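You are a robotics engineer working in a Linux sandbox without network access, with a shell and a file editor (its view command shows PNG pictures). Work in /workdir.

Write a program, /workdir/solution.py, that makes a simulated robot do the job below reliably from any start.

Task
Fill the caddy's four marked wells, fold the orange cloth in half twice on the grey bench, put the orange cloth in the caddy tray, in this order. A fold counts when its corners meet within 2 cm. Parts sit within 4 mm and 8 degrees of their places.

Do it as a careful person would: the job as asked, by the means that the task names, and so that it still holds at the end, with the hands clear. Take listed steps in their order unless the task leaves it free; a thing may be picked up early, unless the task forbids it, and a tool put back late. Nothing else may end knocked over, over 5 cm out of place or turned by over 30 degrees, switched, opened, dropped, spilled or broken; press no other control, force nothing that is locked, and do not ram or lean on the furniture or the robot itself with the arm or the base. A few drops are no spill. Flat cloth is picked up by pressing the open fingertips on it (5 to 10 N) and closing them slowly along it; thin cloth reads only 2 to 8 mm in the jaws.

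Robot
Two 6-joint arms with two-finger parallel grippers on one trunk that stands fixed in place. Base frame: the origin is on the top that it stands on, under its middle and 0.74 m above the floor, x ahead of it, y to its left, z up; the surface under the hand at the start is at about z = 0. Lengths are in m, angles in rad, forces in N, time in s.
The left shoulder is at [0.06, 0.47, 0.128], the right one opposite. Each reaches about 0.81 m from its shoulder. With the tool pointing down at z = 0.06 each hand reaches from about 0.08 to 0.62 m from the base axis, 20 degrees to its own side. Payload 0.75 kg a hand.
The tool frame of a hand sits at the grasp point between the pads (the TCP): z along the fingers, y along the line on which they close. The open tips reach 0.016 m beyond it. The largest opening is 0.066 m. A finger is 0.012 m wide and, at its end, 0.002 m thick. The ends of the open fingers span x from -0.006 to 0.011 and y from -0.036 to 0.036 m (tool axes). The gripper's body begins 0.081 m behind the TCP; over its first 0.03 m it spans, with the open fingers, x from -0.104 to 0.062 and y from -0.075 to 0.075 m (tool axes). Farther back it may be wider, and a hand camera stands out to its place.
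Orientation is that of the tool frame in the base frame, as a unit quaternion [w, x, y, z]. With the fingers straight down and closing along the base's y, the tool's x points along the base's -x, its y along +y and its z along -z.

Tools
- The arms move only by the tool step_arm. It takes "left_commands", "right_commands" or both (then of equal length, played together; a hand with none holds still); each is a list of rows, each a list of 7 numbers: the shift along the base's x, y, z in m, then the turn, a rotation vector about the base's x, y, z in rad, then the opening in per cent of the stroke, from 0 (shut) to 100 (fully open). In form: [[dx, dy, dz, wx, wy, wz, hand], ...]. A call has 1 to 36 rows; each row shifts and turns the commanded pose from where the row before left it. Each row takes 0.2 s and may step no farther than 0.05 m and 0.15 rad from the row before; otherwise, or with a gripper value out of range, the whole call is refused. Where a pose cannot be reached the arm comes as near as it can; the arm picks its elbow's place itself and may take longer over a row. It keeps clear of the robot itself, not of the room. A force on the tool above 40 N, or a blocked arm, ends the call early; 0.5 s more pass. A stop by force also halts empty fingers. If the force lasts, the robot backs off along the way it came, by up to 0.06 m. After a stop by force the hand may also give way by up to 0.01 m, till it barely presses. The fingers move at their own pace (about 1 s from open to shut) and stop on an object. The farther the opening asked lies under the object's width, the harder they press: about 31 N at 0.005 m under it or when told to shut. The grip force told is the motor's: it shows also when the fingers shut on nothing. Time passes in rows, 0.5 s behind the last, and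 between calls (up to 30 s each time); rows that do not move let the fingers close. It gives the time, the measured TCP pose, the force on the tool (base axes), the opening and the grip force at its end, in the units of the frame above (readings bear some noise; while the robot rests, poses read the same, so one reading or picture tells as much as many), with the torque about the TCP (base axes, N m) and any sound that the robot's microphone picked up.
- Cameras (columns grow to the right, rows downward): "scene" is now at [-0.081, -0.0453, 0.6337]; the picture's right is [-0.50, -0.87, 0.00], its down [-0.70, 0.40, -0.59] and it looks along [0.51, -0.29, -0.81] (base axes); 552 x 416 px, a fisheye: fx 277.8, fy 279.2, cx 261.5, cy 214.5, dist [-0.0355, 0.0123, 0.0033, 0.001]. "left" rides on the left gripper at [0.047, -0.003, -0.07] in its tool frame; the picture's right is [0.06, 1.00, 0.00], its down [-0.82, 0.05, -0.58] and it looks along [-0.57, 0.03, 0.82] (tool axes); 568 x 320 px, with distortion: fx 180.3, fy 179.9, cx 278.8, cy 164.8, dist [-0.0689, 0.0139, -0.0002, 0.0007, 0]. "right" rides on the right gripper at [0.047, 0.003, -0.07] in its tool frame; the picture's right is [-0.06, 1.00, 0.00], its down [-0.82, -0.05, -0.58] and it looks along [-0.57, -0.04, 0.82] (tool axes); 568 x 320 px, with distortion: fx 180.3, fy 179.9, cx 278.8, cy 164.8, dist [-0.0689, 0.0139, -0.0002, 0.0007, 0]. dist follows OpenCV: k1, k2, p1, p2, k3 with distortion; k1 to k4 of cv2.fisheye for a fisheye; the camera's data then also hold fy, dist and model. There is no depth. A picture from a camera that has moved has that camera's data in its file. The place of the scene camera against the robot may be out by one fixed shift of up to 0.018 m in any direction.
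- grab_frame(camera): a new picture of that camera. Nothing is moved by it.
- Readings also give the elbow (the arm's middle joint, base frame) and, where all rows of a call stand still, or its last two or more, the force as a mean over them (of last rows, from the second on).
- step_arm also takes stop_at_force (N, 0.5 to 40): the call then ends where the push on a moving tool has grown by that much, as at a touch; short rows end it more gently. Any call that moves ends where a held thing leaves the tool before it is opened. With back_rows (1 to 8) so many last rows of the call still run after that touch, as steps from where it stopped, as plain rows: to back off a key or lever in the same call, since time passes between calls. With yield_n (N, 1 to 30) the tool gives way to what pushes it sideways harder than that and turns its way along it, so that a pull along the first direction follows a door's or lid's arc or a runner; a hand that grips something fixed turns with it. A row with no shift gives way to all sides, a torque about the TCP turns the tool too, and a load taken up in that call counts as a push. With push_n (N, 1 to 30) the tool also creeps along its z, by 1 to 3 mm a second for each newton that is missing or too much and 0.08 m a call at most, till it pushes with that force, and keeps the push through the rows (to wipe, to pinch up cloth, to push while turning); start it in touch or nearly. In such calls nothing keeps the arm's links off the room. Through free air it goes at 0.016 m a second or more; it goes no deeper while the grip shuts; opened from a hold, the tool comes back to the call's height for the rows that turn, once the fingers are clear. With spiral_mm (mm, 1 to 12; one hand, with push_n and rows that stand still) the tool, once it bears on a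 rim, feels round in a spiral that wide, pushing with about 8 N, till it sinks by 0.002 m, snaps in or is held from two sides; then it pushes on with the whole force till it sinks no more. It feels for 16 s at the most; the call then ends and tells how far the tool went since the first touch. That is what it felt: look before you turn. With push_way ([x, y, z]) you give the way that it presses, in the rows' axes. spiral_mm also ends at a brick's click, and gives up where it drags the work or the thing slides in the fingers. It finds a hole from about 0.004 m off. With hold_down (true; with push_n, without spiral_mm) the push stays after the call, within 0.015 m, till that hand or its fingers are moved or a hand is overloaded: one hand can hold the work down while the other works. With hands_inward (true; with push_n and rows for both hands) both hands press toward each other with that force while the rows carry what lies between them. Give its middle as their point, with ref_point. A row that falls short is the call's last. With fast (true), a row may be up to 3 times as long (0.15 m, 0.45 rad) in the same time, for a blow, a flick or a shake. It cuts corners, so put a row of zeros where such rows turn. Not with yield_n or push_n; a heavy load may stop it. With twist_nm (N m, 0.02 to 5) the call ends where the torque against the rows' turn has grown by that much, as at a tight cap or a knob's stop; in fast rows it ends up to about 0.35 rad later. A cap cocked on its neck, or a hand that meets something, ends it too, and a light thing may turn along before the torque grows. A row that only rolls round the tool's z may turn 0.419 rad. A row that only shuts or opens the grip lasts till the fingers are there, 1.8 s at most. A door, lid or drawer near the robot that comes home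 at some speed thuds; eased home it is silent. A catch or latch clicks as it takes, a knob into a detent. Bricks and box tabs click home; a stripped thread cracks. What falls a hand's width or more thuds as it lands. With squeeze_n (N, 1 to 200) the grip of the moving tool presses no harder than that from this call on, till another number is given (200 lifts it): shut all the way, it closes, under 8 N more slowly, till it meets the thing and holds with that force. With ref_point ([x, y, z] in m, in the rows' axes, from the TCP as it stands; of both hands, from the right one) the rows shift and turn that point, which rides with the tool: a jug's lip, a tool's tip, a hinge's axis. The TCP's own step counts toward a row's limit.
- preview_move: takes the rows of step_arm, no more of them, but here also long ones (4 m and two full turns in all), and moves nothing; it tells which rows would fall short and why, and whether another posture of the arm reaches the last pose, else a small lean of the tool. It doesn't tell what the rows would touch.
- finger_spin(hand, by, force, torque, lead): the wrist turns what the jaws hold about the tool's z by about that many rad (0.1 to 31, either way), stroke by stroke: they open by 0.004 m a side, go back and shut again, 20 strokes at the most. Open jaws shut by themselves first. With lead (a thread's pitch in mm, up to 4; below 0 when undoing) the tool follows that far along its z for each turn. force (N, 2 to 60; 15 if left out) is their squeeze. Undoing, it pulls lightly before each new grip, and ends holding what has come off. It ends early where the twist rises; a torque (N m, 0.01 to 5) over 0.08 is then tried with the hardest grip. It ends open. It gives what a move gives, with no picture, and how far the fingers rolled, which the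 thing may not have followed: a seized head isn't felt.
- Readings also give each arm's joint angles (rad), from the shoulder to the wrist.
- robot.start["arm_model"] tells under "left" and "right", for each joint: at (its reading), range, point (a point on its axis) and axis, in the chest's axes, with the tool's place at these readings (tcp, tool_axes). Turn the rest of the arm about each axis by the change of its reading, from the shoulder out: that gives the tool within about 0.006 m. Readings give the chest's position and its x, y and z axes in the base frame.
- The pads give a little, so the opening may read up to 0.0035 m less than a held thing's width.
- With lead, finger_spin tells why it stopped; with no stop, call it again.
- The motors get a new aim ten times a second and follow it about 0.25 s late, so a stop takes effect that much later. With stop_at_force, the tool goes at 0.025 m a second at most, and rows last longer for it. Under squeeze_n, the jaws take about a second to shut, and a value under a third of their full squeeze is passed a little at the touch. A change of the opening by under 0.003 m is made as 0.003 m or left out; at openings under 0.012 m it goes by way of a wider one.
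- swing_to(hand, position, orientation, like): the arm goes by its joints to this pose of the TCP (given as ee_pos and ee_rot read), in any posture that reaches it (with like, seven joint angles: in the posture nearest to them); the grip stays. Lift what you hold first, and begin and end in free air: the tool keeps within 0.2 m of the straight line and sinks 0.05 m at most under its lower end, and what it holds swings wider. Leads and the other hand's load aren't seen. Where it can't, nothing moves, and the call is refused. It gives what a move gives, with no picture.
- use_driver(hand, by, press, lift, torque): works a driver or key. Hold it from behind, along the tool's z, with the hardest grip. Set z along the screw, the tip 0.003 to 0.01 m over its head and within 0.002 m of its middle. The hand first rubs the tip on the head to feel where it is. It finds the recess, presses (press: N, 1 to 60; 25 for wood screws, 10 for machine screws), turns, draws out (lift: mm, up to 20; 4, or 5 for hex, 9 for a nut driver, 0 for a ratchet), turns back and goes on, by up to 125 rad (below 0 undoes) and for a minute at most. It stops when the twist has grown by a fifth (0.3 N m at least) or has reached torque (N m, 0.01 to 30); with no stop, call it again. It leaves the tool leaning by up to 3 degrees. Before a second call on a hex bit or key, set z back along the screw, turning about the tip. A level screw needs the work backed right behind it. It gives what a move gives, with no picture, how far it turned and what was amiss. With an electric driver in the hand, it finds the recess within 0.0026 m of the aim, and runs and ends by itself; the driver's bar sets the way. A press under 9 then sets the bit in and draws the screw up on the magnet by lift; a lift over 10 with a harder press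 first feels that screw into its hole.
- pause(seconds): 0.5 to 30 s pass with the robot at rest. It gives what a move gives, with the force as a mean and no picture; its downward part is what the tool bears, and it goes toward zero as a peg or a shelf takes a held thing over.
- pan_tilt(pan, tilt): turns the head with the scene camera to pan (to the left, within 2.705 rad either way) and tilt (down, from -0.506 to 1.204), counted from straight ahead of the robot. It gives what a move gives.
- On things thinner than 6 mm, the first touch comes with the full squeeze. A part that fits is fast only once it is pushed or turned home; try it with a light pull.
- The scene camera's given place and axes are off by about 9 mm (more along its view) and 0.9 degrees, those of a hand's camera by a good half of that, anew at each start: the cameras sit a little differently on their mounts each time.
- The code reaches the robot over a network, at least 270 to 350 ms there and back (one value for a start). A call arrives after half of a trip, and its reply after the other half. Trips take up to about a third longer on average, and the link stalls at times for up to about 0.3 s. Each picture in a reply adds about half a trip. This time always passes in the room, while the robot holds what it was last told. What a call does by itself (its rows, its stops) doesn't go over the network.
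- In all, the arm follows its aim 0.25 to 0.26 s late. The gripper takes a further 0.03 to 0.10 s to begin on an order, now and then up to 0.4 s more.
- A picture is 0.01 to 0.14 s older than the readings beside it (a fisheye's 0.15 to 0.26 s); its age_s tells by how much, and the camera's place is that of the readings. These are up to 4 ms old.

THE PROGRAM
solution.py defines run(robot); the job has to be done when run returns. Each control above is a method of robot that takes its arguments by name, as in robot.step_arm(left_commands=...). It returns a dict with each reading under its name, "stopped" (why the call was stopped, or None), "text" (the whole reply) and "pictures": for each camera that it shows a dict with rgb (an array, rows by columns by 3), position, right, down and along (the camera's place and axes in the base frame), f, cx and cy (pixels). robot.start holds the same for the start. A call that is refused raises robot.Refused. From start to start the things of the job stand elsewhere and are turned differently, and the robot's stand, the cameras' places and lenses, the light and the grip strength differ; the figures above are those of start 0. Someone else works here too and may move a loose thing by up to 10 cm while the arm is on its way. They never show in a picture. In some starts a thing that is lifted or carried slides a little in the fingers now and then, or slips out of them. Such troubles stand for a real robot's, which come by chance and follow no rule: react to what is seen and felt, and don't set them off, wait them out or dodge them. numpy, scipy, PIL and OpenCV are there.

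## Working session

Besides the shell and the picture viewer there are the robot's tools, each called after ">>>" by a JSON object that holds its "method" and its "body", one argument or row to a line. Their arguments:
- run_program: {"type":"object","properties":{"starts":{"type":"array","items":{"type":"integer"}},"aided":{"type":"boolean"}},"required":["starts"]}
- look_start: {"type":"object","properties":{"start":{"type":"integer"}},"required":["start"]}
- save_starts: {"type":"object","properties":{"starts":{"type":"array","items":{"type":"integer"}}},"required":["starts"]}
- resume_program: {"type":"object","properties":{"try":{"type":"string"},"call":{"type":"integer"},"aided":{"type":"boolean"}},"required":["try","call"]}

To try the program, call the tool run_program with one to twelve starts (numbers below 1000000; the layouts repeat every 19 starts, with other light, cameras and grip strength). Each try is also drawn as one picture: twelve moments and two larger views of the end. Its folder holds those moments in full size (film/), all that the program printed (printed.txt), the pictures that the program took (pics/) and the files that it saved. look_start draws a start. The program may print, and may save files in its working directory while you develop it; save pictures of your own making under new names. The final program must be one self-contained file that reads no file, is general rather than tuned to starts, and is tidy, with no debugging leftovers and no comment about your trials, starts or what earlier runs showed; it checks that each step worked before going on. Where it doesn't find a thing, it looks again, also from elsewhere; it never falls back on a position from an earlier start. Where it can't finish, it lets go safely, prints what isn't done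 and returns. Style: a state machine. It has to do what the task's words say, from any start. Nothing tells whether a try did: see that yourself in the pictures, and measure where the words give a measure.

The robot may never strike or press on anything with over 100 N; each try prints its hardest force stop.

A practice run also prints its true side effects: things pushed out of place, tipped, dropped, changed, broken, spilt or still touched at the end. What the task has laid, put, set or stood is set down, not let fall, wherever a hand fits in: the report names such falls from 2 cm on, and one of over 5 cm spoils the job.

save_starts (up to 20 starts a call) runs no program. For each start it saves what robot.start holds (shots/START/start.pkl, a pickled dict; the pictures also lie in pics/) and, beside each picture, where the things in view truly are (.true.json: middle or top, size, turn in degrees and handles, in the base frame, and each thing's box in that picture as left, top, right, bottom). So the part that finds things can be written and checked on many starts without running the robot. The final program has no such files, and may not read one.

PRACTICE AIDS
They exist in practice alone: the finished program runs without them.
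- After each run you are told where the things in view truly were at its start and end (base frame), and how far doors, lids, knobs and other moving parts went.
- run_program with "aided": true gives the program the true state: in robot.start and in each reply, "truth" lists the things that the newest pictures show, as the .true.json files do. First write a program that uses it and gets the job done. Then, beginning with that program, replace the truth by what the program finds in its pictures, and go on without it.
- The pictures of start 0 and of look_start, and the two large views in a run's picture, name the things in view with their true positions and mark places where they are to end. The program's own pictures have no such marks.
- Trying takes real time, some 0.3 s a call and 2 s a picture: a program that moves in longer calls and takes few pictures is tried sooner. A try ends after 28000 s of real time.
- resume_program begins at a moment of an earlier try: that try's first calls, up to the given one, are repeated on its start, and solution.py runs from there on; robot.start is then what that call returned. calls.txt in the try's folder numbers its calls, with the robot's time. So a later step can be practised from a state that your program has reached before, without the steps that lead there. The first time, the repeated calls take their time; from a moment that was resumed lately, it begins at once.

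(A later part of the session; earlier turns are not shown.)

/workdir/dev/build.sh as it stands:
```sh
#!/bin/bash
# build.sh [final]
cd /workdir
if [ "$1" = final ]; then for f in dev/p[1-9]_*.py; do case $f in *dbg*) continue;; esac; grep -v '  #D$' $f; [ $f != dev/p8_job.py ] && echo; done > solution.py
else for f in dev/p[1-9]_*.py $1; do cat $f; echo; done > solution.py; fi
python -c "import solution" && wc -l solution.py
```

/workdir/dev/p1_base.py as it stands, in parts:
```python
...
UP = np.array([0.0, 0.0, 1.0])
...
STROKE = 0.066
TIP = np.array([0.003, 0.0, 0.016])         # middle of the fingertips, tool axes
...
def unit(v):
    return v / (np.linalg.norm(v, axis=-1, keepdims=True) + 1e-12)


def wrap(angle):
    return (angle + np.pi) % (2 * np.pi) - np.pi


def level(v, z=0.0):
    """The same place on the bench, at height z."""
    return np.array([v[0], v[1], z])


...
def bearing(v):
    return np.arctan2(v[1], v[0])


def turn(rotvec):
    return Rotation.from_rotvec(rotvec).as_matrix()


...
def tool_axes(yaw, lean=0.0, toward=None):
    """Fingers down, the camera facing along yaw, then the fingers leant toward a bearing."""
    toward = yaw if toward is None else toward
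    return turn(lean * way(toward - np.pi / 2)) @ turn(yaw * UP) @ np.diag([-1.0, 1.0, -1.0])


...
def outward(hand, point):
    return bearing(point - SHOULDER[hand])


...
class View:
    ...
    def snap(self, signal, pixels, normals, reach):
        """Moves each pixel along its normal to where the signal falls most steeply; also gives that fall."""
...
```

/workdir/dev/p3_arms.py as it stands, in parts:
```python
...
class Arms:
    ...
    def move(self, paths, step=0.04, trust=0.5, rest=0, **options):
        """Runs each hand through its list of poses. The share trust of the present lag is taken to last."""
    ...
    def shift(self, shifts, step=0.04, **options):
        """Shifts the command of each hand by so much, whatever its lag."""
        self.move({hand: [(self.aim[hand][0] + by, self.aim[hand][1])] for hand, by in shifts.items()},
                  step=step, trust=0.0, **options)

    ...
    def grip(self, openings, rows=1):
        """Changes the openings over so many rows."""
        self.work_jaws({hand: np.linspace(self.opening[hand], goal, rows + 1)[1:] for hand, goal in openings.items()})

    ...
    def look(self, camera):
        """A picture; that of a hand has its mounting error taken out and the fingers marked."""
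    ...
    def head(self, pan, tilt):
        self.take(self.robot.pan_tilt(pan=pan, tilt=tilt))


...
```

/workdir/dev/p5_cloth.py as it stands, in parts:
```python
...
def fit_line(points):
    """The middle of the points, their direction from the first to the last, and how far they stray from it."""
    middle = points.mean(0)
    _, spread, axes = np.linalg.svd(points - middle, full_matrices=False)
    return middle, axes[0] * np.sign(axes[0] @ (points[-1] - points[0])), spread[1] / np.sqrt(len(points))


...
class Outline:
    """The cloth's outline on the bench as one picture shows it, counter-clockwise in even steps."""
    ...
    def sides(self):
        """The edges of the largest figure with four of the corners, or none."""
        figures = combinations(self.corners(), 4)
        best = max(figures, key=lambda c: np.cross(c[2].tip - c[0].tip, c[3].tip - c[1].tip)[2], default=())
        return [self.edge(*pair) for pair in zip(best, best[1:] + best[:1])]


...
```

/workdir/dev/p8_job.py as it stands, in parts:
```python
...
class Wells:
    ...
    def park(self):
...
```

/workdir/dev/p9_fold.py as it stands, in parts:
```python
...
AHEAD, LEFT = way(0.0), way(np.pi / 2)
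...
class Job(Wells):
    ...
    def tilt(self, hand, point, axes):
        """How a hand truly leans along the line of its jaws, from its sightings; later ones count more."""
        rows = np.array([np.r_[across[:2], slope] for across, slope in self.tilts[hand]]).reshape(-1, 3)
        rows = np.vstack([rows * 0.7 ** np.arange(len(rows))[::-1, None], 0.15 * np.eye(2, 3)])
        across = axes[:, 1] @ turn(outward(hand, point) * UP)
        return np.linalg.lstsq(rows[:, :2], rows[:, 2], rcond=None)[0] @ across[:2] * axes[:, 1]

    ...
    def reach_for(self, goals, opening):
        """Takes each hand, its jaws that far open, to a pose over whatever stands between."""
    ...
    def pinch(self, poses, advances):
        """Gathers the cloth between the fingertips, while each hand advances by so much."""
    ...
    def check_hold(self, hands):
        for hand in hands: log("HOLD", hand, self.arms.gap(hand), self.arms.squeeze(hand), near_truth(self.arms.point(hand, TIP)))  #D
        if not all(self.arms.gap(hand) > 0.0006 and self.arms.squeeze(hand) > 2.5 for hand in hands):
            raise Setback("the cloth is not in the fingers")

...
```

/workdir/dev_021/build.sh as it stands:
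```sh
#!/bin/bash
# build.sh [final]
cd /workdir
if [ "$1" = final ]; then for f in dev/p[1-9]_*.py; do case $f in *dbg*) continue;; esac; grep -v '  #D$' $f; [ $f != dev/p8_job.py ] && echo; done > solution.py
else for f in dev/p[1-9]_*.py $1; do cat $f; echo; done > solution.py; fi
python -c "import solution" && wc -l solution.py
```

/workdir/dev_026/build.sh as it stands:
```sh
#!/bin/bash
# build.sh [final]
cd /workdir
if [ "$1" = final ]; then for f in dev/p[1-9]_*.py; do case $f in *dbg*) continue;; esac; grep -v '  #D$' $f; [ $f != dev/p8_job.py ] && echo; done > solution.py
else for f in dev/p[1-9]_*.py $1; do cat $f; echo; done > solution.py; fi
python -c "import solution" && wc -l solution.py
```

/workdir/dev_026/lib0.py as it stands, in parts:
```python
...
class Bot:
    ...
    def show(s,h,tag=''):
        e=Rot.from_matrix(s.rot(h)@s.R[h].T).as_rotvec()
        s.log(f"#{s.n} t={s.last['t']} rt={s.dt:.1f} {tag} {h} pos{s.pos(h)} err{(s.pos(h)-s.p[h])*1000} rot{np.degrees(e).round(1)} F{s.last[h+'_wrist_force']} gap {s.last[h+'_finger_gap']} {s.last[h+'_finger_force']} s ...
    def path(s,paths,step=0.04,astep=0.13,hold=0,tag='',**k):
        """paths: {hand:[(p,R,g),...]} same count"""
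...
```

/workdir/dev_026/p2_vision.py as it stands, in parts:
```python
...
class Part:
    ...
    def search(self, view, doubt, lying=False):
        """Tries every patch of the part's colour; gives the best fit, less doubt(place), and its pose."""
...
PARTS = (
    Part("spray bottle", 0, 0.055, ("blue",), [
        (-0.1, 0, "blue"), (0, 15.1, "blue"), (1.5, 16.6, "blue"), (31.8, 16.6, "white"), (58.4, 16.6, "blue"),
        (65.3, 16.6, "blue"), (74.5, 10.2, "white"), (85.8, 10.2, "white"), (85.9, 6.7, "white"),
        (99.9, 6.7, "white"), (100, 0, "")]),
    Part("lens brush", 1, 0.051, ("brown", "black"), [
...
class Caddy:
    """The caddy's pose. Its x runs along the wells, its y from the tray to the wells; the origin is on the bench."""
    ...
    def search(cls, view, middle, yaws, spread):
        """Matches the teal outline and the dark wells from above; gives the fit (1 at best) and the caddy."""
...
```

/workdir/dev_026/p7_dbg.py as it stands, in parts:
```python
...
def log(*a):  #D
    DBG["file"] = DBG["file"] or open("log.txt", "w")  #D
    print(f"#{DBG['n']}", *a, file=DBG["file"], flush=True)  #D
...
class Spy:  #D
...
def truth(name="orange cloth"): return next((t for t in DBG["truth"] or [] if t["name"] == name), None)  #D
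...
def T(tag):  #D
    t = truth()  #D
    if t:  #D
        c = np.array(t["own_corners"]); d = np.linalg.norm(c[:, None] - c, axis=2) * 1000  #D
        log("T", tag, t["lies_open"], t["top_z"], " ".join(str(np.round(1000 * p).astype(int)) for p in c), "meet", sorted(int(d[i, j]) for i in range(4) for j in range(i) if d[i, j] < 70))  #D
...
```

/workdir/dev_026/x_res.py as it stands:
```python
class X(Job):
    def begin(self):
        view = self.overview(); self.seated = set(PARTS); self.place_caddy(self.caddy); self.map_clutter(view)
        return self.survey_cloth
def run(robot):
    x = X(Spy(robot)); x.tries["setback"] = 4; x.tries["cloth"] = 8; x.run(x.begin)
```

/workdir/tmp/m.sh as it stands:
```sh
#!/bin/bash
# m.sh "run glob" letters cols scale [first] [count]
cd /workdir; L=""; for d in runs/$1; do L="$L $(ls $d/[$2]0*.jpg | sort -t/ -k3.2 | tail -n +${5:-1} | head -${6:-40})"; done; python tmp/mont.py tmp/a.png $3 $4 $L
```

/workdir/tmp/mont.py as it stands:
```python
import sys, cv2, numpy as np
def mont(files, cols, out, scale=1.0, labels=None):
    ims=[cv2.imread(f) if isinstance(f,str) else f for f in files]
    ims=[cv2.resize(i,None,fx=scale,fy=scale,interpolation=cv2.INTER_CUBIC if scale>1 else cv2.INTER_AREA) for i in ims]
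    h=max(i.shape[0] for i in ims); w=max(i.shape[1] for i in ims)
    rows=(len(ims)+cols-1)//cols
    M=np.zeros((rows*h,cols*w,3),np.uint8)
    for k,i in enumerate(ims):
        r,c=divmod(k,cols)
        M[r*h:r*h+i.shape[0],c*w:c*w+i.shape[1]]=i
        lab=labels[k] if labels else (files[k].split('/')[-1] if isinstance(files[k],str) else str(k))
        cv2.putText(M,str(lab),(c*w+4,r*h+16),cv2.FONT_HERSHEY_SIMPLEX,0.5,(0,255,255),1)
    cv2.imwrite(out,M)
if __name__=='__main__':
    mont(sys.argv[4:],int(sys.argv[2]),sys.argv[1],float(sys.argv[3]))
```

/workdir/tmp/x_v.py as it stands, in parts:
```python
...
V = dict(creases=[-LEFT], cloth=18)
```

```bash
cd /workdir; for s in 1 2 3 5 6 8; do echo "== $s"; grep -E " T (before|peeled|short|down|opened|wiped|FOLD|END)|CURLED|targets" runs/039_start$s/log.txt | cut -c1-170 | tail -22; done
```

```text
== 1
#187 T short 0.46 0.063 [297 226   4] [341 223  40] [355 -45  38] [303 -43   2] meet [56, 63]
#189   targets [array([0.305 , 0.2286, 0.    ]), array([ 0.3018, -0.0442,  0.    ])] 0.23768834240767106
#192 T down 0.46 0.031 [297 227   2] [319 230   4] [333 -36   8] [305 -44   3] meet [22, 29]
#192 CURLED False
#193 T wiped 0.46 0.027 [290 228   3] [315 230   2] [280 -40   2] [273 -44   0] meet [8, 25]
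#196 T FOLD1 0.46 0.028 [290 228   4] [315 230   3] [281 -39   3] [274 -44   1] meet [8, 25]
#214 T before 0.47 0.028 [498 123   4] [500  98   4] [229 106   3] [223 113   2] meet [9, 25]
#220 T peeled 0.43 0.037 [499 125   4] [502 101   3] [272 119  18] [233  87   3] meet [24, 52]
#224 T down 0.43 0.038 [487 120   5] [489  96   4] [253 111  19] [217  96   3] meet [24, 42]
#224 CURLED False
#225 T wiped 0.46 0.029 [487 120   5] [489  96   4] [236 111   1] [217 103   4] meet [20, 24]
#237 T before 0.46 0.029 [487 120   5] [489  96   4] [236 111   1] [217 103   4] meet [20, 24]
#243 T peeled 0.39 0.05 [501 127   3] [498 108   4] [286 115  31] [276 114  11] meet [19, 22]
#245 T short 0.21 0.074 [501 127   3] [498 108   4] [460 116  55] [452 114  33] meet [19, 23, 54, 58, 64, 67]
#247   targets [array([0.4997, 0.1276, 0.    ]), array([0.5029, 0.0003, 0.    ])] 0.06950279699254701
#248 T down 0.21 0.054 [502 128   2] [499 120   4] [470 118  36] [459 116  18] meet [8, 21, 42, 43, 47, 47]
#248 CURLED True
#249 T opened 0.21 0.057 [502 128   1] [499 120   3] [464 119  45] [455 118  22] meet [8, 24, 47, 52, 54, 58]
#250 T wiped 0.21 0.052 [513 132   1] [511 125   3] [509 120  41] [494 121  19] meet [7, 23, 26, 28, 38, 41]
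#253 T FOLD2 0.27 0.028 [513 131   1] [510 128   3] [555 144  16] [547 129   5] meet [4, 20, 34, 37, 46, 49]
#267 T before 0.27 0.027 [248  67   1] [251  64   3] [239 108  16] [252 100   3] meet [4, 20, 33, 36, 44, 47]
#281 T END 0.25 0.042 [ 243 -179    5] [ 247 -186    7] [ 237 -146   24] [ 246 -161    8] meet [8, 18, 23, 25, 38, 44]
== 2
#146 T before 0.54 0.041 [370 -51   1] [364  81   3] [345 119  36] [127  69   1] meet [53]
#152 T peeled 0.49 0.042 [392  -5  27] [363  81   2] [343 127  30] [133  56   2] meet [57]
#164 T before 0.54 0.042 [389 -30   2] [363  81   2] [342 128  30] [131  58   1] meet [58]
#170 T peeled 0.4 0.044 [387  16  10] [367  94   2] [346 142  28] [156 107  24] meet [58]
#173 T short 0.54 0.064 [342 -55  44] [307 -59   1] [275 189   6] [356 201  49] meet [55]
#178 T short 0.56 0.062 [343 -54  41] [299 -79   1] [278 193   6] [359 201  47] meet [64]
#180   targets [array([0.2779, 0.1947, 0.    ]), array([ 0.2976, -0.0818,  0.    ])] 0.2354513819793645
#183 T down 0.5 0.03 [313 -68   9] [297 -79   1] [278 193   6] [308 186  13] meet [21, 31]
#183 CURLED False
#184 T wiped 0.51 0.019 [296 -78   6] [287 -80   1] [279 194   4] [290 182   3] meet [10, 16]
#187 T FOLD1 0.51 0.019 [297 -80   4] [287 -80   1] [280 194   5] [290 182   3] meet [10, 15]
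#205 T before 0.51 0.019 [234 101   4] [234 112   1] [510 128   4] [499 117   3] meet [11, 15]
#211 T peeled 0.45 0.04 [250  89  23] [285 115  28] [503 136   5] [493 125   3] meet [15, 43]
#213 T short 0.25 0.062 [496  99  51] [464 123  51] [508 135   5] [498 124   3] meet [15, 39, 54, 58, 59, 64]
#215   targets [array([0.5   , 0.1349, 0.    ]), array([0.5208, 0.0192, 0.    ])] 0.07783865944615974
#216 T down 0.24 0.042 [513 104  31] [476 119  31] [508 135   5] [498 124   3] meet [15, 35, 37, 39, 40, 44]
#216 CURLED True
#217 T opened 0.25 0.04 [518 111  19] [476 123  30] [508 135   5] [498 124   4] meet [14, 28, 29, 34, 42, 45]
#218 T wiped 0.25 0.035 [518 117  14] [481 124  29] [508 135   5] [499 124   3] meet [14, 22, 23, 31, 37, 40]
#221 T FOLD2 0.25 0.035 [518 117  14] [481 125  29] [508 135   5] [499 124   3] meet [14, 22, 23, 31, 37, 40]
#235 T before 0.26 0.035 [280  82  15] [273  43  27] [263  74   4] [274  64   3] meet [14, 21, 22, 31, 39, 41]
#250 T END 0.24 0.048 [ 282 -176   18] [ 269 -208   28] [ 267 -169    7] [ 265 -182    8] meet [13, 19, 20, 33, 35, 44]
== 3
#216 T before 1.0 0.006 [304 285   1] [137  67   5] [ 355 -103    1] [520 116   1] meet []
#221 T peeled 0.83 0.049 [286 281   1] [186  93  49] [383 -61  26] [509 121   1] meet []
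#224 T short 0.54 0.071 [278 259   1] [359 247  71] [358   3  33] [302 -15   1] meet [66]
#226   targets [array([0.275 , 0.2536, 0.    ]), array([ 0.2967, -0.019 ,  0.    ])] 0.2328836309143555
#228 T down 0.51 0.037 [278 258   1] [306 232  37] [325  -1   8] [302 -15   1] meet [27, 52]
#228 CURLED False
#229 T wiped 0.51 0.016 [278 258   1] [280 251   8] [314  -8   3] [302 -15   1] meet [10, 14]
#232 T FOLD1 0.51 0.015 [278 258   1] [280 251   8] [315  -8   3] [302 -15   1] meet [10, 14]
#250 T before 0.51 0.016 [492 141   1] [485 138   7] [222 119   3] [217 132   1] meet [9, 14]
#256 T peeled 0.44 0.041 [491 152   1] [485 149   7] [262 126  35] [257 128  22] meet [9, 14]
#258 T short 0.26 0.054 [491 152   1] [485 149   7] [449 122  47] [444 124  35] meet [9, 13, 55, 60, 64, 69]
#260   targets [array([0.4855, 0.1522, 0.    ]), array([0.5131, 0.0113, 0.    ])] 0.07571040707734084
#263 T down 0.26 0.033 [492 152   1] [488 149   3] [453 138  26] [446 138  14] meet [5, 13, 43, 44, 48, 49]
#263 CURLED True
#264 T opened 0.26 0.031 [491 150   1] [486 147   3] [447 142  28] [445 144  20] meet [6, 8, 44, 46, 50, 52]
#265 T wiped 0.26 0.021 [510 160   1] [506 157   3] [498 158  18] [484 151  17] meet [5, 15, 17, 20, 26, 31]
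#268 T FOLD2 0.26 0.022 [510 160   1] [506 157   3] [506 158  19] [489 156  22] meet [5, 16, 17, 18, 25, 29]
#282 T before 0.26 0.023 [382  87   1] [385  83   3] [385  84  18] [388  65  23] meet [5, 15, 17, 19, 27, 31]
#296 T END 0.26 0.037 [ 446 -163    5] [ 450 -170    7] [ 455 -176   24] [ 462 -197   29] meet [8, 18, 22, 24, 36, 44]
== 5
#210 T down 0.67 0.035 [193 -55   3] [383 -59  19] [457 114   1] [235 202  35] meet []
#210 CURLED False
#211 T wiped 0.79 0.029 [161 -57   2] [386 -59  15] [458 114   1] [203 214   3] meet []
#223 T before 0.81 0.029 [149 -57   3] [388 -59  14] [458 114   1] [201 213   3] meet []
#228 T peeled 0.66 0.046 [196 -69  20] [391 -58   9] [449 137   1] [248 197  46] meet []
#231 T short 0.59 0.07 [354 -30  30] [273 -31   1] [270 242   7] [360 227  70] meet []
#233   targets [array([0.2657, 0.2405, 0.    ]), array([ 0.2643, -0.0294,  0.    ])] 0.21815054890120683
#235 T down 0.48 0.037 [290 -20  10] [274 -31   1] [266 242   7] [295 228  37] meet [21, 44]
#235 CURLED False
#236 T wiped 0.49 0.018 [274 -23   3] [269 -32   1] [267 242   7] [270 235   7] meet [7, 10]
#239 T FOLD1 0.49 0.016 [276 -25   4] [269 -32   1] [267 242   7] [270 235   7] meet [7, 10]
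#257 T before 0.51 0.015 [219 130   5] [214 136   1] [489 143   7] [484 139   7] meet [6, 8]
#263 T peeled 0.45 0.046 [261 127  46] [261 123  26] [494 152   7] [489 147   7] meet [7, 20]
#265 T short 0.27 0.068 [441 132  67] [442 127  47] [494 152   7] [489 147   7] meet [7, 20, 64]
#267   targets [array([0.487, 0.151, 0.   ]), array([0.5119, 0.013 , 0.    ])] 0.07920774055671456
#268 T down 0.25 0.045 [460 131  44] [461 125  23] [495 152   7] [491 147   6] meet [6, 21, 40, 46, 51, 55]
#268 CURLED True
#269 T opened 0.25 0.045 [467 131  45] [456 127  27] [495 152   7] [492 147   6] meet [5, 21, 46, 49, 50, 51]
#270 T wiped 0.25 0.035 [512 140  35] [502 136  24] [504 161   7] [502 156   6] meet [5, 15, 26, 30, 34, 35]
#273 T FOLD2 0.27 0.023 [524 153   4] [510 143  18] [504 161   6] [502 156   6] meet [5, 19, 21, 22, 22, 22]
#287 T before 0.27 0.023 [391 115   4] [397  99  18] [377  98   6] [382  94   6] meet [6, 19, 22, 22, 22, 23]
#301 T END 0.25 0.039 [ 359 -158   12] [ 368 -185   23] [ 352 -154   10] [ 354 -172    8] meet [8, 15, 18, 24, 30, 37]
== 6
#169 T before 0.7 0.029 [339  24   1] [534  33   1] [576  92  23] [429 281   1] meet []
#174 T peeled 0.53 0.048 [387   7  24] [534  34   1] [567 103  20] [471 253  33] meet []
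#177 T short 0.55 0.068 [358 -15  45] [292 -11   1] [294 261   3] [358 237  54] meet []
#179   targets [array([0.2982, 0.267 , 0.    ]), array([ 0.2954, -0.0143,  0.    ])] 0.22216711902576347
#181 T down 0.49 0.034 [323   0  17] [292  -9   1] [289 264   3] [325 245  20] meet [36, 44]
#181 CURLED False
#182 T wiped 0.49 0.016 [304  -6   8] [292 -10   1] [289 264   2] [296 256   3] meet [10, 14]
#185 T FOLD1 0.49 0.016 [304  -6   8] [292 -10   1] [289 264   2] [296 256   3] meet [10, 14]
#212 T before 0.51 0.015 [192 135   8] [191 145   1] [466 164   2] [459 155   3] meet [11, 12]
#218 T peeled 0.45 0.049 [240 140  49] [238 144  27] [469 154   2] [461 146   3] meet [11, 22]
#220 T short 0.26 0.068 [417 148  67] [415 151  44] [469 155   2] [461 146   3] meet [12, 23, 61, 68]
#222   targets [array([0.4684, 0.1512, 0.    ]), array([0.4739, 0.0159, 0.    ])] 0.08150744196106033
#223 T down 0.25 0.05 [438 134  46] [436 136  23] [468 155   2] [461 147   3] meet [10, 23, 33, 42, 50, 57]
#223 CURLED True
#224 T opened 0.25 0.05 [446 129  50] [437 137  27] [469 155   2] [461 147   3] meet [11, 25, 35, 44, 52, 59]
#225 T wiped 0.27 0.031 [485 150  15] [457 147  18] [469 163   1] [464 154   3] meet [10, 17, 24, 24, 26, 28]
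#228 T FOLD2 0.27 0.026 [487 149  13] [458 147  17] [469 163   1] [465 155   3] meet [9, 17, 24, 25, 25, 29]
#242 T before 0.27 0.023 [247 119  12] [241  90  16] [230 105   1] [236  99   3] meet [8, 16, 23, 24, 24, 29]
#257 T END 0.25 0.04 [ 258 -169   12] [ 255 -194   18] [ 246 -172    6] [ 250 -187    7] meet [13, 13, 15, 20, 25, 26]
== 8
#199 T before 0.7 0.034 [120  63   1] [257 -22   2] [455 -44   1] [337 205   1] meet []
#205 T peeled 0.59 0.046 [141  22  18] [257 -23   3] [456 -33   1] [362 159  32] meet []
#208 T short 0.55 0.06 [347 -19  40] [288 -27   1] [276 243   5] [356 240  49] meet []
#210   targets [array([0.2758, 0.2483, 0.    ]), array([ 0.2903, -0.0301,  0.    ])] 0.23031996252754194
#213 T down 0.48 0.032 [308 -17  16] [288 -27   1] [275 243   5] [305 238  16] meet [26, 32]
#213 CURLED False
#214 T wiped 0.49 0.017 [295 -22   3] [288 -27   1] [275 243   5] [289 240   3] meet [8, 14]
#217 T FOLD1 0.49 0.017 [295 -22   3] [288 -27   1] [275 243   5] [289 240   3] meet [8, 14]
#235 T before 0.49 0.016 [230 109   3] [224 115   1] [497 128   6] [495 114   3] meet [8, 14]
#241 T peeled 0.43 0.048 [275 118  38] [274 114  21] [499 126   6] [496 112   3] meet [14, 17]
#243 T short 0.24 0.067 [451 118  56] [449 114  39] [499 126   6] [496 112   3] meet [14, 17, 59, 61, 69, 69]
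#245   targets [array([0.4957, 0.1263, 0.    ]), array([ 0.4985, -0.0181,  0.    ])] 0.08010110730304439
#246 T down 0.24 0.046 [463 118  36] [461 114  19] [499 126   4] [496 111   3] meet [15, 17, 38, 42, 47, 48]
#246 CURLED True
#247 T opened 0.24 0.049 [456 118  41] [456 112  18] [499 126   4] [496 112   3] meet [14, 23, 42, 47, 55, 57]
#248 T wiped 0.24 0.042 [505 111  39] [501 114  20] [515 128   4] [514 114   2] meet [14, 19, 22, 25, 38, 40]
#251 T FOLD2 0.26 0.033 [532 119  22] [506 110  30] [516 128   4] [514 114   2] meet [14, 25, 27, 28, 29, 33]
#265 T before 0.27 0.033 [350 112  18] [368  83  30] [350  96   4] [363  91   2] meet [14, 21, 29, 29, 34, 36]
#279 T END 0.26 0.033 [ 311 -141   22] [ 331 -172   33] [ 312 -150    8] [ 326 -155    6] meet [15, 16, 26, 32, 38, 38]
```

```bash
cd /workdir; cat tmp/after.py; python tmp/after.py 039 'T wiped' 3 w 6 0.5 1 2 3 5 6 8
```

```text
# after.py PREFIX regex offsets letters cols scale starts...: debug pictures near the first log line matching
import sys,re,glob,os
sys.path.insert(0,'/workdir/tmp')
from mont import mont
pre,rx,count,letters,cols,scale=sys.argv[1:7]; fs=[];lb=[]
for s in sys.argv[7:]:
    r=f'/workdir/runs/{pre}_start{s}'; m=re.search(rf'^#(\d+) .*{rx}',open(r+'/log.txt').read(),re.M)
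    if not m: continue
    f=sorted((x for x in glob.glob(f'{r}/[{letters}]0*.jpg') if int(x[-8:-4])>=int(m[1])),key=lambda x:x[-8:-4])[:int(count)]
    fs+=f; lb+=[f'{s}:{x[-9:-4]}' for x in f]
mont(fs,int(cols),'/workdir/tmp/a.png',float(scale),lb)
```

```bash
cd /workdir; python tmp/after.py 039 'T FOLD2' 0 w 4 0.8 1 >/dev/null 2>&1; python - <<'EOF'
import sys,re,glob
sys.path.insert(0,'/workdir/tmp')
from mont import mont
fs=[];lb=[]
for s in (1,2,3,5,6,8):
    r=f'/workdir/runs/039_start{s}'; n=int(re.search(r'^#(\d+) T FOLD2',open(r+'/log.txt').read(),re.M)[1])
    f=sorted(x for x in glob.glob(f'{r}/w0*.jpg') if n-2<=int(x[-8:-4])<=n)
    fs+=f; lb+=[f'{s}:{x[-9:-4]}' for x in f]
mont(fs,3,'/workdir/tmp/a.png',1.0,lb)
EOF
```

```text
(no output)
```

View /workdir/tmp/a.png

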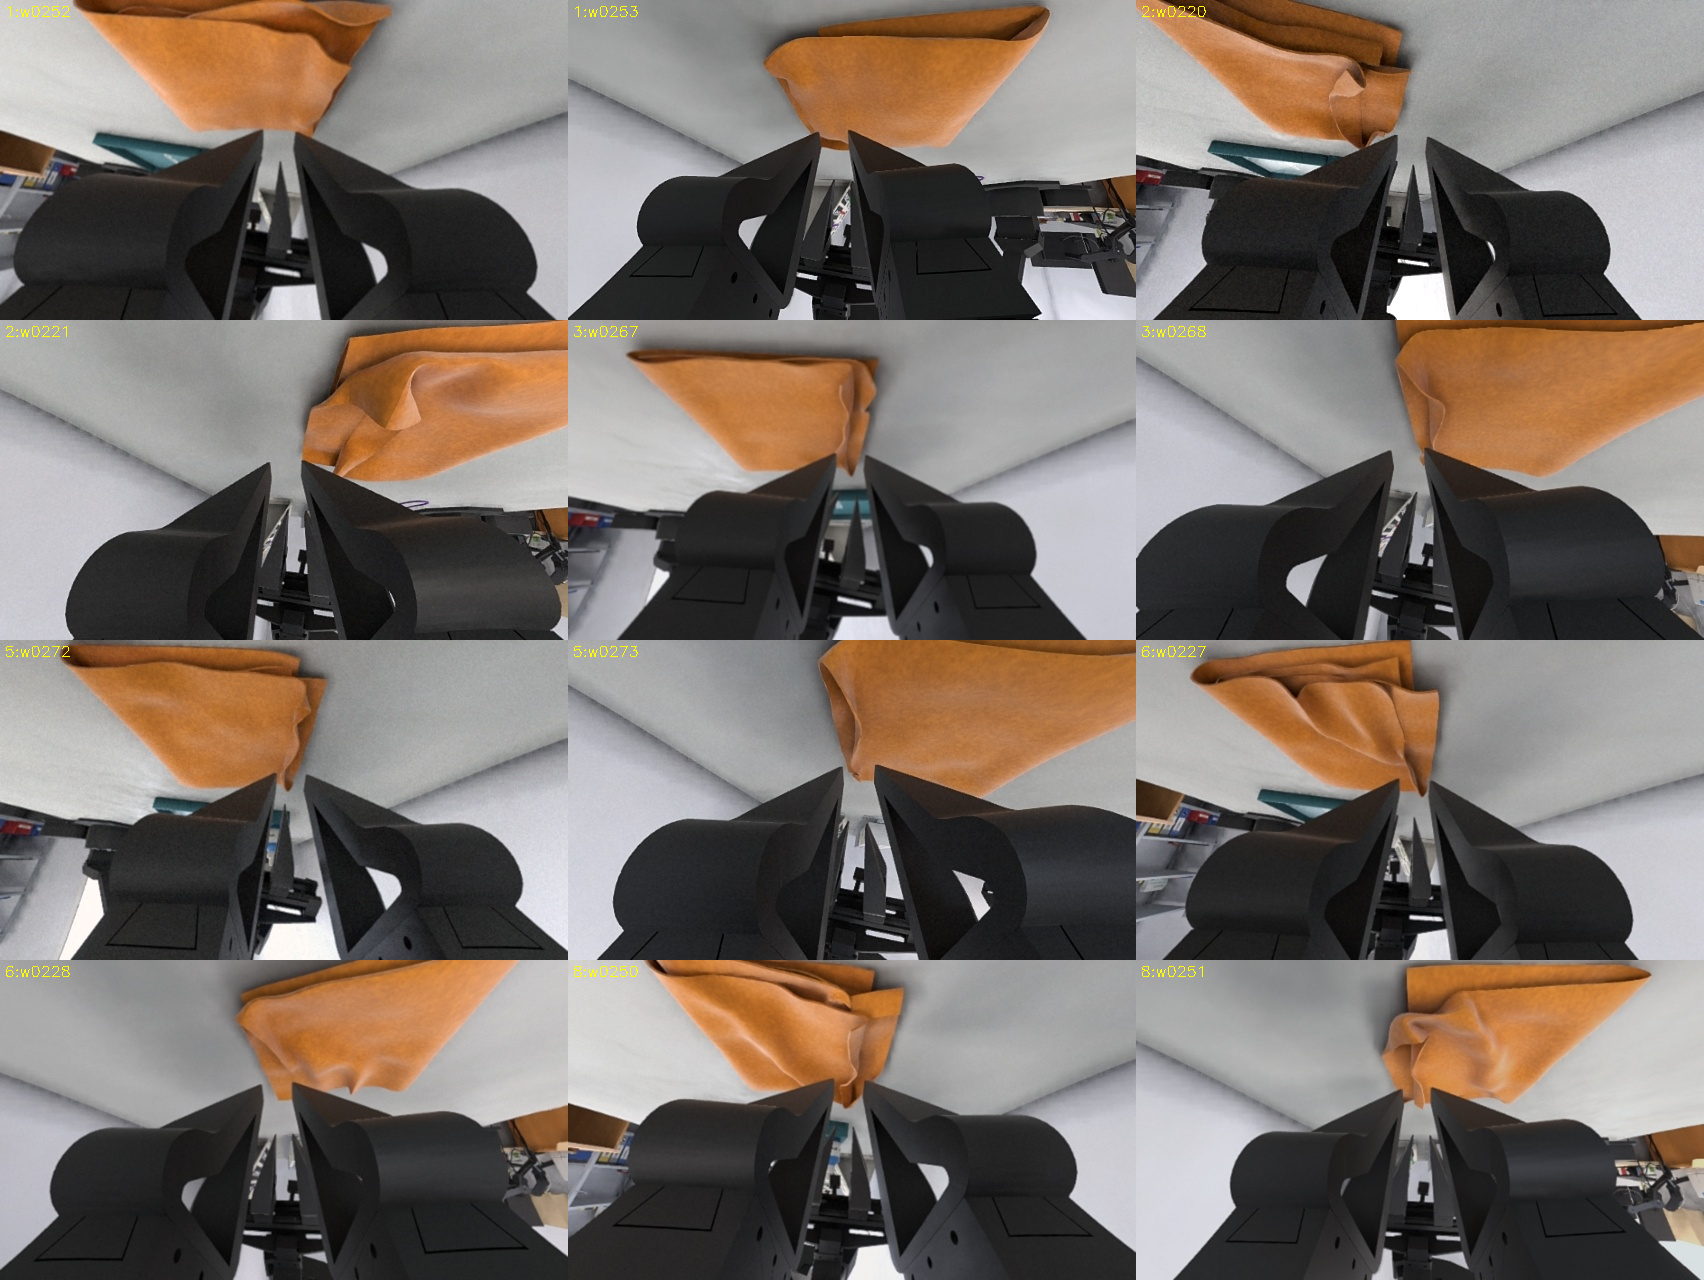

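```bash
cd /workdir; for s in 1 3 5 6; do echo "== $s"; grep -E "== STATE (survey_cloth|lift|flip|carry_cloth|turn)" runs/039_start$s/log.txt | awk '{printf "%s %s %s | ", $1,$4,$5}'; echo; grep HOLD runs/039_start$s/log.txt | awk '{printf "%s %s %s %s | ", $1,$3,$4,$5}'; echo; done; ls -la --time-style=full-iso runs/039_start1 | head -30; head -5 runs/039_start1/calls.txt; tail -3 runs/039_start1/calls.txt
```

```text
== 1
#106 survey_cloth 204.3 | #119 survey_cloth 229.3 | #133 survey_cloth 259.0 | #147 survey_cloth 287.6 | #150 lift_cloth 293.7 | #170 survey_cloth 331.7 | #173 lift_cloth 338.9 | #196 survey_cloth 381.1 | #199 turn_strip 388.2 | #205 survey_cloth 406.8 | #208 flip_strip 412.9 | #228 survey_cloth 442.6 | #231 flip_strip 450.0 | #253 survey_cloth 486.8 | #256 turn_square 494.1 | #262 survey_cloth 510.0 | #265 carry_cloth 515.7 | 
#161 left 0.0024 22.3 | #161 right 0.0049 24.7 | #184 left 0.0026 4.8 | #184 right 0.0024 24.4 | #186 left 0.0026 4.5 | #186 right 0.0024 24.1 | #187 left 0.0026 5.1 | #187 right 0.0026 24.0 | #220 left 0.0026 24.3 | #220 right 0.0031 24.3 | #243 left 0.0032 24.1 | #243 right 0.0085 7.2 | #245 left 0.0031 24.1 | #245 right 0.0083 6.6 | #272 right 0.0031 23.6 | 
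== 3
#180 survey_cloth 338.1 | #193 survey_cloth 362.1 | #207 survey_cloth 389.2 | #210 lift_cloth 394.9 | #232 survey_cloth 436.5 | #235 turn_strip 443.5 | #241 survey_cloth 462.4 | #244 flip_strip 468.4 | #268 survey_cloth 506.7 | #271 turn_square 514.0 | #277 survey_cloth 530.0 | #280 carry_cloth 535.6 | 
#221 left 0.0018 24.7 | #221 right 0.0022 24.8 | #223 left 0.0018 25.0 | #223 right 0.0022 24.7 | #224 left 0.0018 24.4 | #224 right 0.0022 24.7 | #256 left 0.0045 16.3 | #256 right 0.0094 24.1 | #258 left 0.0045 16.4 | #258 right 0.0094 25.8 | #287 right 0.0032 24.7 | 
== 5
#135 survey_cloth 248.4 | #148 survey_cloth 272.7 | #162 survey_cloth 300.2 | #176 survey_cloth 327.4 | #190 survey_cloth 354.2 | #193 lift_cloth 359.6 | #214 survey_cloth 398.4 | #217 lift_cloth 405.2 | #239 survey_cloth 443.4 | #242 turn_strip 450.3 | #248 survey_cloth 469.1 | #251 flip_strip 475.0 | #273 survey_cloth 506.1 | #276 turn_square 513.3 | #282 survey_cloth 527.7 | #285 carry_cloth 533.3 | 
#204 left 0.002 8.2 | #204 right 0.0023 6.1 | #228 left 0.002 33.4 | #228 right 0.0023 32.9 | #230 left 0.002 33.5 | #230 right 0.0023 33.2 | #231 left 0.002 32.7 | #231 right 0.0023 33.1 | #263 left 0.0026 33.2 | #263 right 0.0058 6.0 | #265 left 0.0026 32.6 | #265 right 0.0058 5.7 | #292 right 0.0035 33.4 | 
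== 6
#120 survey_cloth 218.8 | #133 survey_cloth 241.9 | #147 survey_cloth 269.5 | #160 survey_cloth 297.0 | #163 lift_cloth 302.9 | #185 survey_cloth 341.9 | #188 turn_strip 348.9 | #194 survey_cloth 367.4 | #197 turn_strip 373.3 | #203 survey_cloth 388.4 | #206 flip_strip 394.2 | #228 survey_cloth 425.8 | #231 turn_square 432.8 | #237 survey_cloth 447.5 | #240 carry_cloth 452.9 | 
#174 left 0.0031 6.9 | #174 right 0.0027 10.7 | #176 left 0.0031 6.8 | #176 right 0.0025 10.5 | #177 left 0.0031 6.7 | #177 right 0.0025 10.2 | #218 left 0.002 32.7 | #218 right 0.0038 33.1 | #220 left 0.002 32.8 | #220 right 0.0038 33.2 | #248 right 0.0031 33.2 | 
total 8164
drwxr-xr-x   4 agent agent    4096 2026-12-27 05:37:40.115952975 +0000 .
drwxr-xr-x 125 agent agent    4096 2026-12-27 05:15:12.992019958 +0000 ..
-rw-r--r--   1 agent agent    5906 1970-01-01 00:00:00.000000000 +0000 calls.txt
-rw-r--r--   1 agent agent  114485 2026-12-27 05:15:10.812020067 +0000 d0005.jpg
-rw-r--r--   1 agent agent  113652 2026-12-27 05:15:15.964019810 +0000 d0007.jpg
-rw-r--r--   1 agent agent  117787 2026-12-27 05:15:28.296019197 +0000 d0012.jpg
-rw-r--r--   1 agent agent  127569 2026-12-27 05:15:34.981509339 +0000 d0014.jpg
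-rw-r--r--   1 agent agent  135222 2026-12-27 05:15:43.864018423 +0000 d0016.jpg
-rw-r--r--   1 agent agent  133616 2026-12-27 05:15:50.540018091 +0000 d0018.jpg
-rw-r--r--   1 agent agent  132662 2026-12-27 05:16:01.357144043 +0000 d0021.jpg
-rw-r--r--   1 agent agent  135822 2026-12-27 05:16:09.264017160 +0000 d0023.jpg
-rw-r--r--   1 agent agent  124021 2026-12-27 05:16:42.252441792 +0000 d0031.jpg
-rw-r--r--   1 agent agent  122452 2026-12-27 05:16:46.833757312 +0000 d0033.jpg
-rw-r--r--   1 agent agent  120955 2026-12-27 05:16:59.625300667 +0000 d0038.jpg
-rw-r--r--   1 agent agent  133738 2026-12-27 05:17:11.368550840 +0000 d0040.jpg
-rw-r--r--   1 agent agent  133733 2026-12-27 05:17:19.108013687 +0000 d0042.jpg
-rw-r--r--   1 agent agent  134482 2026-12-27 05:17:33.792426353 +0000 d0046.jpg
-rw-r--r--   1 agent agent  135536 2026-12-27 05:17:43.796012460 +0000 d0049.jpg
-rw-r--r--   1 agent agent  136552 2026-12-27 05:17:51.828012060 +0000 d0051.jpg
-rw-r--r--   1 agent agent  122565 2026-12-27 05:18:20.280010646 +0000 d0059.jpg
-rw-r--r--   1 agent agent  117729 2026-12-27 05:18:25.028010410 +0000 d0061.jpg
-rw-r--r--   1 agent agent  118507 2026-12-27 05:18:38.688009730 +0000 d0066.jpg
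-rw-r--r--   1 agent agent  127143 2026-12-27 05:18:48.676009234 +0000 d0068.jpg
-rw-r--r--   1 agent agent  127495 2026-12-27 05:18:56.013831022 +0000 d0070.jpg
-rw-r--r--   1 agent agent  130718 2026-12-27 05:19:09.832008182 +0000 d0074.jpg
-rw-r--r--   1 agent agent  131703 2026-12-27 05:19:17.253186976 +0000 d0076.jpg
-rw-r--r--   1 agent agent  131088 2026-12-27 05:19:43.692765720 +0000 d0084.jpg
-rw-r--r--   1 agent agent  124471 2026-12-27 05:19:48.472006261 +0000 d0086.jpg
-rw-r--r--   1 agent agent  128409 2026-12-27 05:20:00.480005663 +0000 d0091.jpg
1 4.1 s step_arm
2 5.7 s pan_tilt
3 6.1 s grab_frame
4 11.2 s step_arm
5 11.6 s grab_frame
279 551.5 s grab_frame
280 554.5 s step_arm
281 554.9 s grab_frame
```

```bash
cd /workdir; cat dev/x_res.py tmp/rel.sh; grep -E " T |AREA|TRUTH" runs/038*/log.txt | head -5; ls runs | tail -22
```

```text
class X(Job):
    def begin(self):
        self.park(); self.arms.head(0.0, 1.0); self.arms.look("scene")
        c, t = np.array(truth("teal caddy")["centre"]), np.array(truth("caddy tray")["top"])
        self.caddy = Caddy(level(c), turn((bearing(c - t) - np.pi / 2) * UP)); self.seated = set(PARTS)
        self.creases = V.get("creases", []); self.tries["cloth"] = V.get("cloth", 7); self.tries["setback"] = 4
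        return self.survey_cloth
def run(robot):
    x = X(Spy(robot)); x.run(x.begin)
#!/bin/bash
cd /workdir; (cat dev/${2:-x_rel.py}; echo "V = $1") > tmp/x_v.py; dev/build.sh tmp/x_v.py; date
#7 TRUTH 0.49 [0.252 0.206 0.003 0.251 0.205 0.001 0.526 0.214 0.006 0.52  0.213 0.011]
#7 AREA 0.49 1 [(2, 121), (0, 276), (1, 127), (2, 293)] [(0.4, 91), (3.3, -87)]
#7 T survey 0.49 0.018 [252 206   3] [251 205   1] [526 214   6] [520 213  11] meet [2, 7]
#16 TRUTH 0.5 [0.179 0.169 0.003 0.179 0.169 0.001 0.456 0.183 0.005 0.45  0.183 0.01 ]
#16 AREA 0.49 1 [(2, 124), (1, 279), (0, 128), (1, 293)] [(0.6, 93), (2.7, -86)]
031_start7
031_start8
031_start9
032_start7
033_start7
034_start7
035_start7
036_start7
037_start7
038_start7
039_start0
039_start1
039_start12
039_start14
039_start15
039_start17
039_start2
039_start3
039_start4
039_start5
039_start6
039_start8
```

```bash
cd /workdir; cat > dev/x_mid.py <<'EOF'
class X(Job):
    def begin(self):
        self.park(); self.arms.head(0.0, 1.0); self.arms.look("scene")
        c, t = np.array(truth("teal caddy")["centre"]), np.array(truth("caddy tray")["top"])
        self.caddy = Caddy(level(c), turn((bearing(c - t) - np.pi / 2) * UP)); self.seated = set(PARTS)
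        self.creases = V.get("creases", []); self.tries["cloth"] = V.get("cloth", 7); self.tries["setback"] = 8
        return self.survey_cloth

    def see_side(self, hand, middle, out):
        outline = Outline(self.arms.look(hand), middle, 0.12, 0.001)
        along = np.cross(UP, out)
        normals = np.cross(unit(np.roll(outline.points, -3, 0) - np.roll(outline.points, 3, 0)), UP)
        near = outline.points[outline.seen & (normals @ out > 0.8) & (np.abs((outline.points - middle) @ along) < 0.045)]
        show(outline, [], [middle], "h")
        near = near[np.argsort(near @ along)]
        point, direction, stray = fit_line(near)
        log("SIDE", point, np.degrees(bearing(np.cross(direction, UP))), stray, len(near))
        return point + direction * ((middle - point) @ direction), np.cross(direction, UP)

    def judge_strip(self):
        arms, hand = self.arms, "left"
        a, b = sorted(self.outline.sides(), key=lambda s: s.span)[:2]
        axis, middle = unit(a.middle - b.middle), (a.middle + b.middle) / 2
        yaw = min((bearing(axis) + f for f in (np.pi / 2, -np.pi / 2)), key=lambda y: abs(wrap(y - outward(hand, middle))))
        axes = tool_axes(yaw)
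        self.reach_for({hand: (a.middle + 0.06 * UP - axes @ TIP, axes)}, STROKE)
        ends = []
        for end, sign in ((a, 1), (b, -1)):
            arms.move({hand: [(end.middle + 0.06 * UP - axes @ TIP, axes), (end.middle + 0.035 * UP - axes @ TIP, axes)]}, 0.03, 1.0)
            ends.append(self.see_side(hand, end.middle, sign * axis)[0])
        middle = (ends[0] + ends[1]) / 2
        arms.move({hand: [(middle + 0.07 * UP - axes @ TIP, axes)]}, 0.03, 1.0)
        across = np.cross(UP, axis)
        (p, m), (q, n) = (self.see_side(hand, middle + s * 0.065 * across, s * across) for s in (1, -1))
        across = unit(m - n); axis = np.cross(across, UP)
        middle = middle + across * (((p + q) / 2 - middle) @ across)
        axes = tool_axes(min((bearing(across), bearing(-across)), key=lambda y: abs(wrap(y - yaw))))
        axes = turn(np.cross(self.tilt(hand, middle, axes), UP)) @ axes
        log("MIDDLE", middle, "true", np.mean(truth()["own_corners"], 0), np.linalg.norm(ends[0] - ends[1]))
        T("before")
        global JAWS, CLOSING
        keep_ = JAWS, CLOSING
        JAWS = V.get("jaws", 0.04); CLOSING = np.linspace(JAWS, 0, 9)[1:]
        self.pinch({hand: (middle - axes @ TIP, axes)}, {})
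        JAWS, CLOSING = keep_
        T("pinched"); snap(arms.look(hand), "w")
        arms.shift({hand: 0.05 * UP}, 0.015); T("up")
        self.check_hold([hand])
        s = axis * np.sign(axis @ V.get("dir", AHEAD))
        def go(stations, step=0.02, **k):
            arms.move({hand: [(middle + d * s + h * UP - axes @ TIP, axes) for d, h in stations]}, step, **k)
        go([(0, 0.17), (-0.07, 0.17)], rest=6); T("hang"); snap(arms.look("scene"), "v")
        go([(-0.06, 0.14), (-0.04, 0.12), (0.02, 0.085)], 0.012); T("half"); snap(arms.look("scene"), "v")
        go([(0.07, 0.04), (0.1, 0.015)], 0.012); T("down")
        arms.grip({hand: 0.03}, 3); T("opened")
        arms.shift({hand: 0.07 * UP}, 0.02); T("FOLD2"); snap(arms.look(hand), "w")
        arms.shift({hand: -0.1 * s + 0.02 * UP}, 0.03); snap(arms.look(hand), "w")
        self.creases.append(s)
        return None
def run(robot):
    x = X(Spy(robot)); x.run(x.begin)
EOF
tmp/rel.sh "dict(creases=[-LEFT], cloth=18)" x_mid.py
```

```text
2029 solution.py
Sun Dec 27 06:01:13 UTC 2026
```

>>> {"method": "resume_program", "body": {
  "try": "031_start7",
  "call": 251,
  "aided": true
}}

```text
start 7: the program ran to its end; ended at 535 s after 32 calls; force stops 0; side effects: none; picture: runs/040_start7/film.png
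truly, at the start (base frame, m): teal caddy middle [0.529, -0.148, 0.014], turned 85.0 degrees; small spray bottle middle [0.457, 0.096, 0.05], turned 63.0 degrees; lens brush middle [0.273, -0.11, 0.048], turned 42.0 degrees; swab tube middle [0.235, -0.026, 0.04], turned -132.0 degrees; air duster can middle [0.123, -0.139, 0.05], turned 26.0 degrees; orange cloth middle [0.307, 0.12, 0.019], its own corners [[0.244, 0.206, 0.03], [0.286, 0.12, 0.001], [0.255, 0.084, 0.006], [0.375, 0.183, 0.001]], 26% lying open; grey bench top [0.341, -0.025, 0.0], turned -90.0 degrees; caddy tray top [0.557, -0.151, 0.004], turned 85.0 degrees; white panel meter middle [0.326, -0.36, 0.021], turned -90.0 degrees; black panel meter middle [0.246, -0.36, 0.021], turned -90.0 degrees; grey panel meter middle [0.406, -0.36, 0.021], turned -90.0 degrees; yellow patch lead middle [0.326, 0.434, 0.003]; purple patch lead middle [0.238, 0.434, 0.003]; black pointer knob middle [0.298, -0.438, 0.01], turned -90.0 degrees; red mushroom head middle [0.364, -0.438, 0.013], turned -90.0 degrees; blue pointer knob middle [0.237, -0.438, 0.01], turned -90.0 degrees
truly, at the end (base frame, m): teal caddy middle [0.528, -0.149, 0.014], turned 84.0 degrees; small spray bottle middle [0.423, -0.214, 0.054], turned 43.0 degrees; lens brush middle [0.428, -0.163, 0.052], turned 48.0 degrees; swab tube middle [0.433, -0.117, 0.044], turned -123.0 degrees; air duster can middle [0.437, -0.067, 0.054], turned 7.0 degrees; orange cloth middle [0.439, 0.128, 0.01], its own corners [[0.354, 0.187, 0.001], [0.36, 0.152, 0.001], [0.359, 0.158, 0.001], [0.382, 0.167, 0.001]], 28% lying open; grey bench top [0.341, -0.025, 0.0], turned -90.0 degrees; caddy tray top [0.556, -0.151, 0.004], turned 84.0 degrees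; blue pointer knob middle [0.237, -0.438, 0.01], turned -90.0 degrees; black pointer knob middle [0.298, -0.438, 0.01], turned -90.0 degrees; black panel meter middle [0.246, -0.36, 0.021], turned -90.0 degrees; red mushroom head middle [0.364, -0.438, 0.013], turned -90.0 degrees; white panel meter middle [0.326, -0.36, 0.021], turned -90.0 degrees; grey panel meter middle [0.406, -0.36, 0.021], turned -90.0 degrees; yellow stop collar middle [0.441, -0.443, 0.005], turned -90.0 degrees; yellow patch lead middle [0.326, 0.434, 0.003]
```

```bash
cd /workdir; grep -E " T |SIDE|MIDDLE|HOLD|touch|closed" runs/040*/log.txt | cut -c1-200; tmp/m.sh '040*' hwv 4 0.8
```

```text
#7 T survey 0.49 0.018 [252 206   3] [251 205   1] [526 214   6] [520 213  11] meet [2, 7]
#10 SIDE [0.5291 0.1461 0.    ] 2.8793291628774638 0.0002887756445750207 45
#12 SIDE [0.2531 0.1352 0.    ] -178.12538676329427 0.0002555650262735646 45
#14 SIDE [0.4292 0.2091 0.    ] 94.39301251754826 0.0001354930387413157 5
#15 SIDE [0.3941 0.0639 0.    ] -88.75400427354641 0.00039985154403263134 46
#15 MIDDLE [0.3914 0.1349 0.    ] true [0.3872 0.2095 0.0052] 0.27627919891316494
#15 T before 0.49 0.018 [252 206   3] [251 205   1] [526 214   6] [520 213  11] meet [2, 7]
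#19 touch left [-1.8  1.7 -2.6]
#20 closed left [-1.5  2.8 -2.4] 0.0021
#20 T pinched 0.42 0.036 [261 177   3] [258 177   1] [518 201   5] [506 196   9] meet [3, 13]
#22 T up 0.41 0.061 [259 178   3] [257 178   1] [514 192   5] [502 188   8] meet [2, 13]
#22 HOLD left 0.0021 33.2 (3, array([113,  50, -24]))
#23 T hang 0.12 0.195 [293 180  43] [300 159  25] [339 163  30] [353 162  46] meet [21, 28, 39, 50, 57, 62]
#25 T half 0.19 0.119 [316 190   1] [322 157   1] [345 172   1] [370 176   6] meet [25, 27, 33, 34, 51, 56]
#27 T down 0.27 0.054 [358 187   1] [362 152   1] [361 158   1] [383 167   2] meet [6, 23, 25, 29, 32, 35]
#28 T opened 0.28 0.052 [353 187   1] [360 152   1] [359 158   1] [382 167   1] meet [6, 24, 26, 29, 35, 35]
#29 T FOLD2 0.28 0.049 [354 187   1] [360 152   1] [359 158   1] [382 167   1] meet [6, 24, 26, 29, 34, 35]
```

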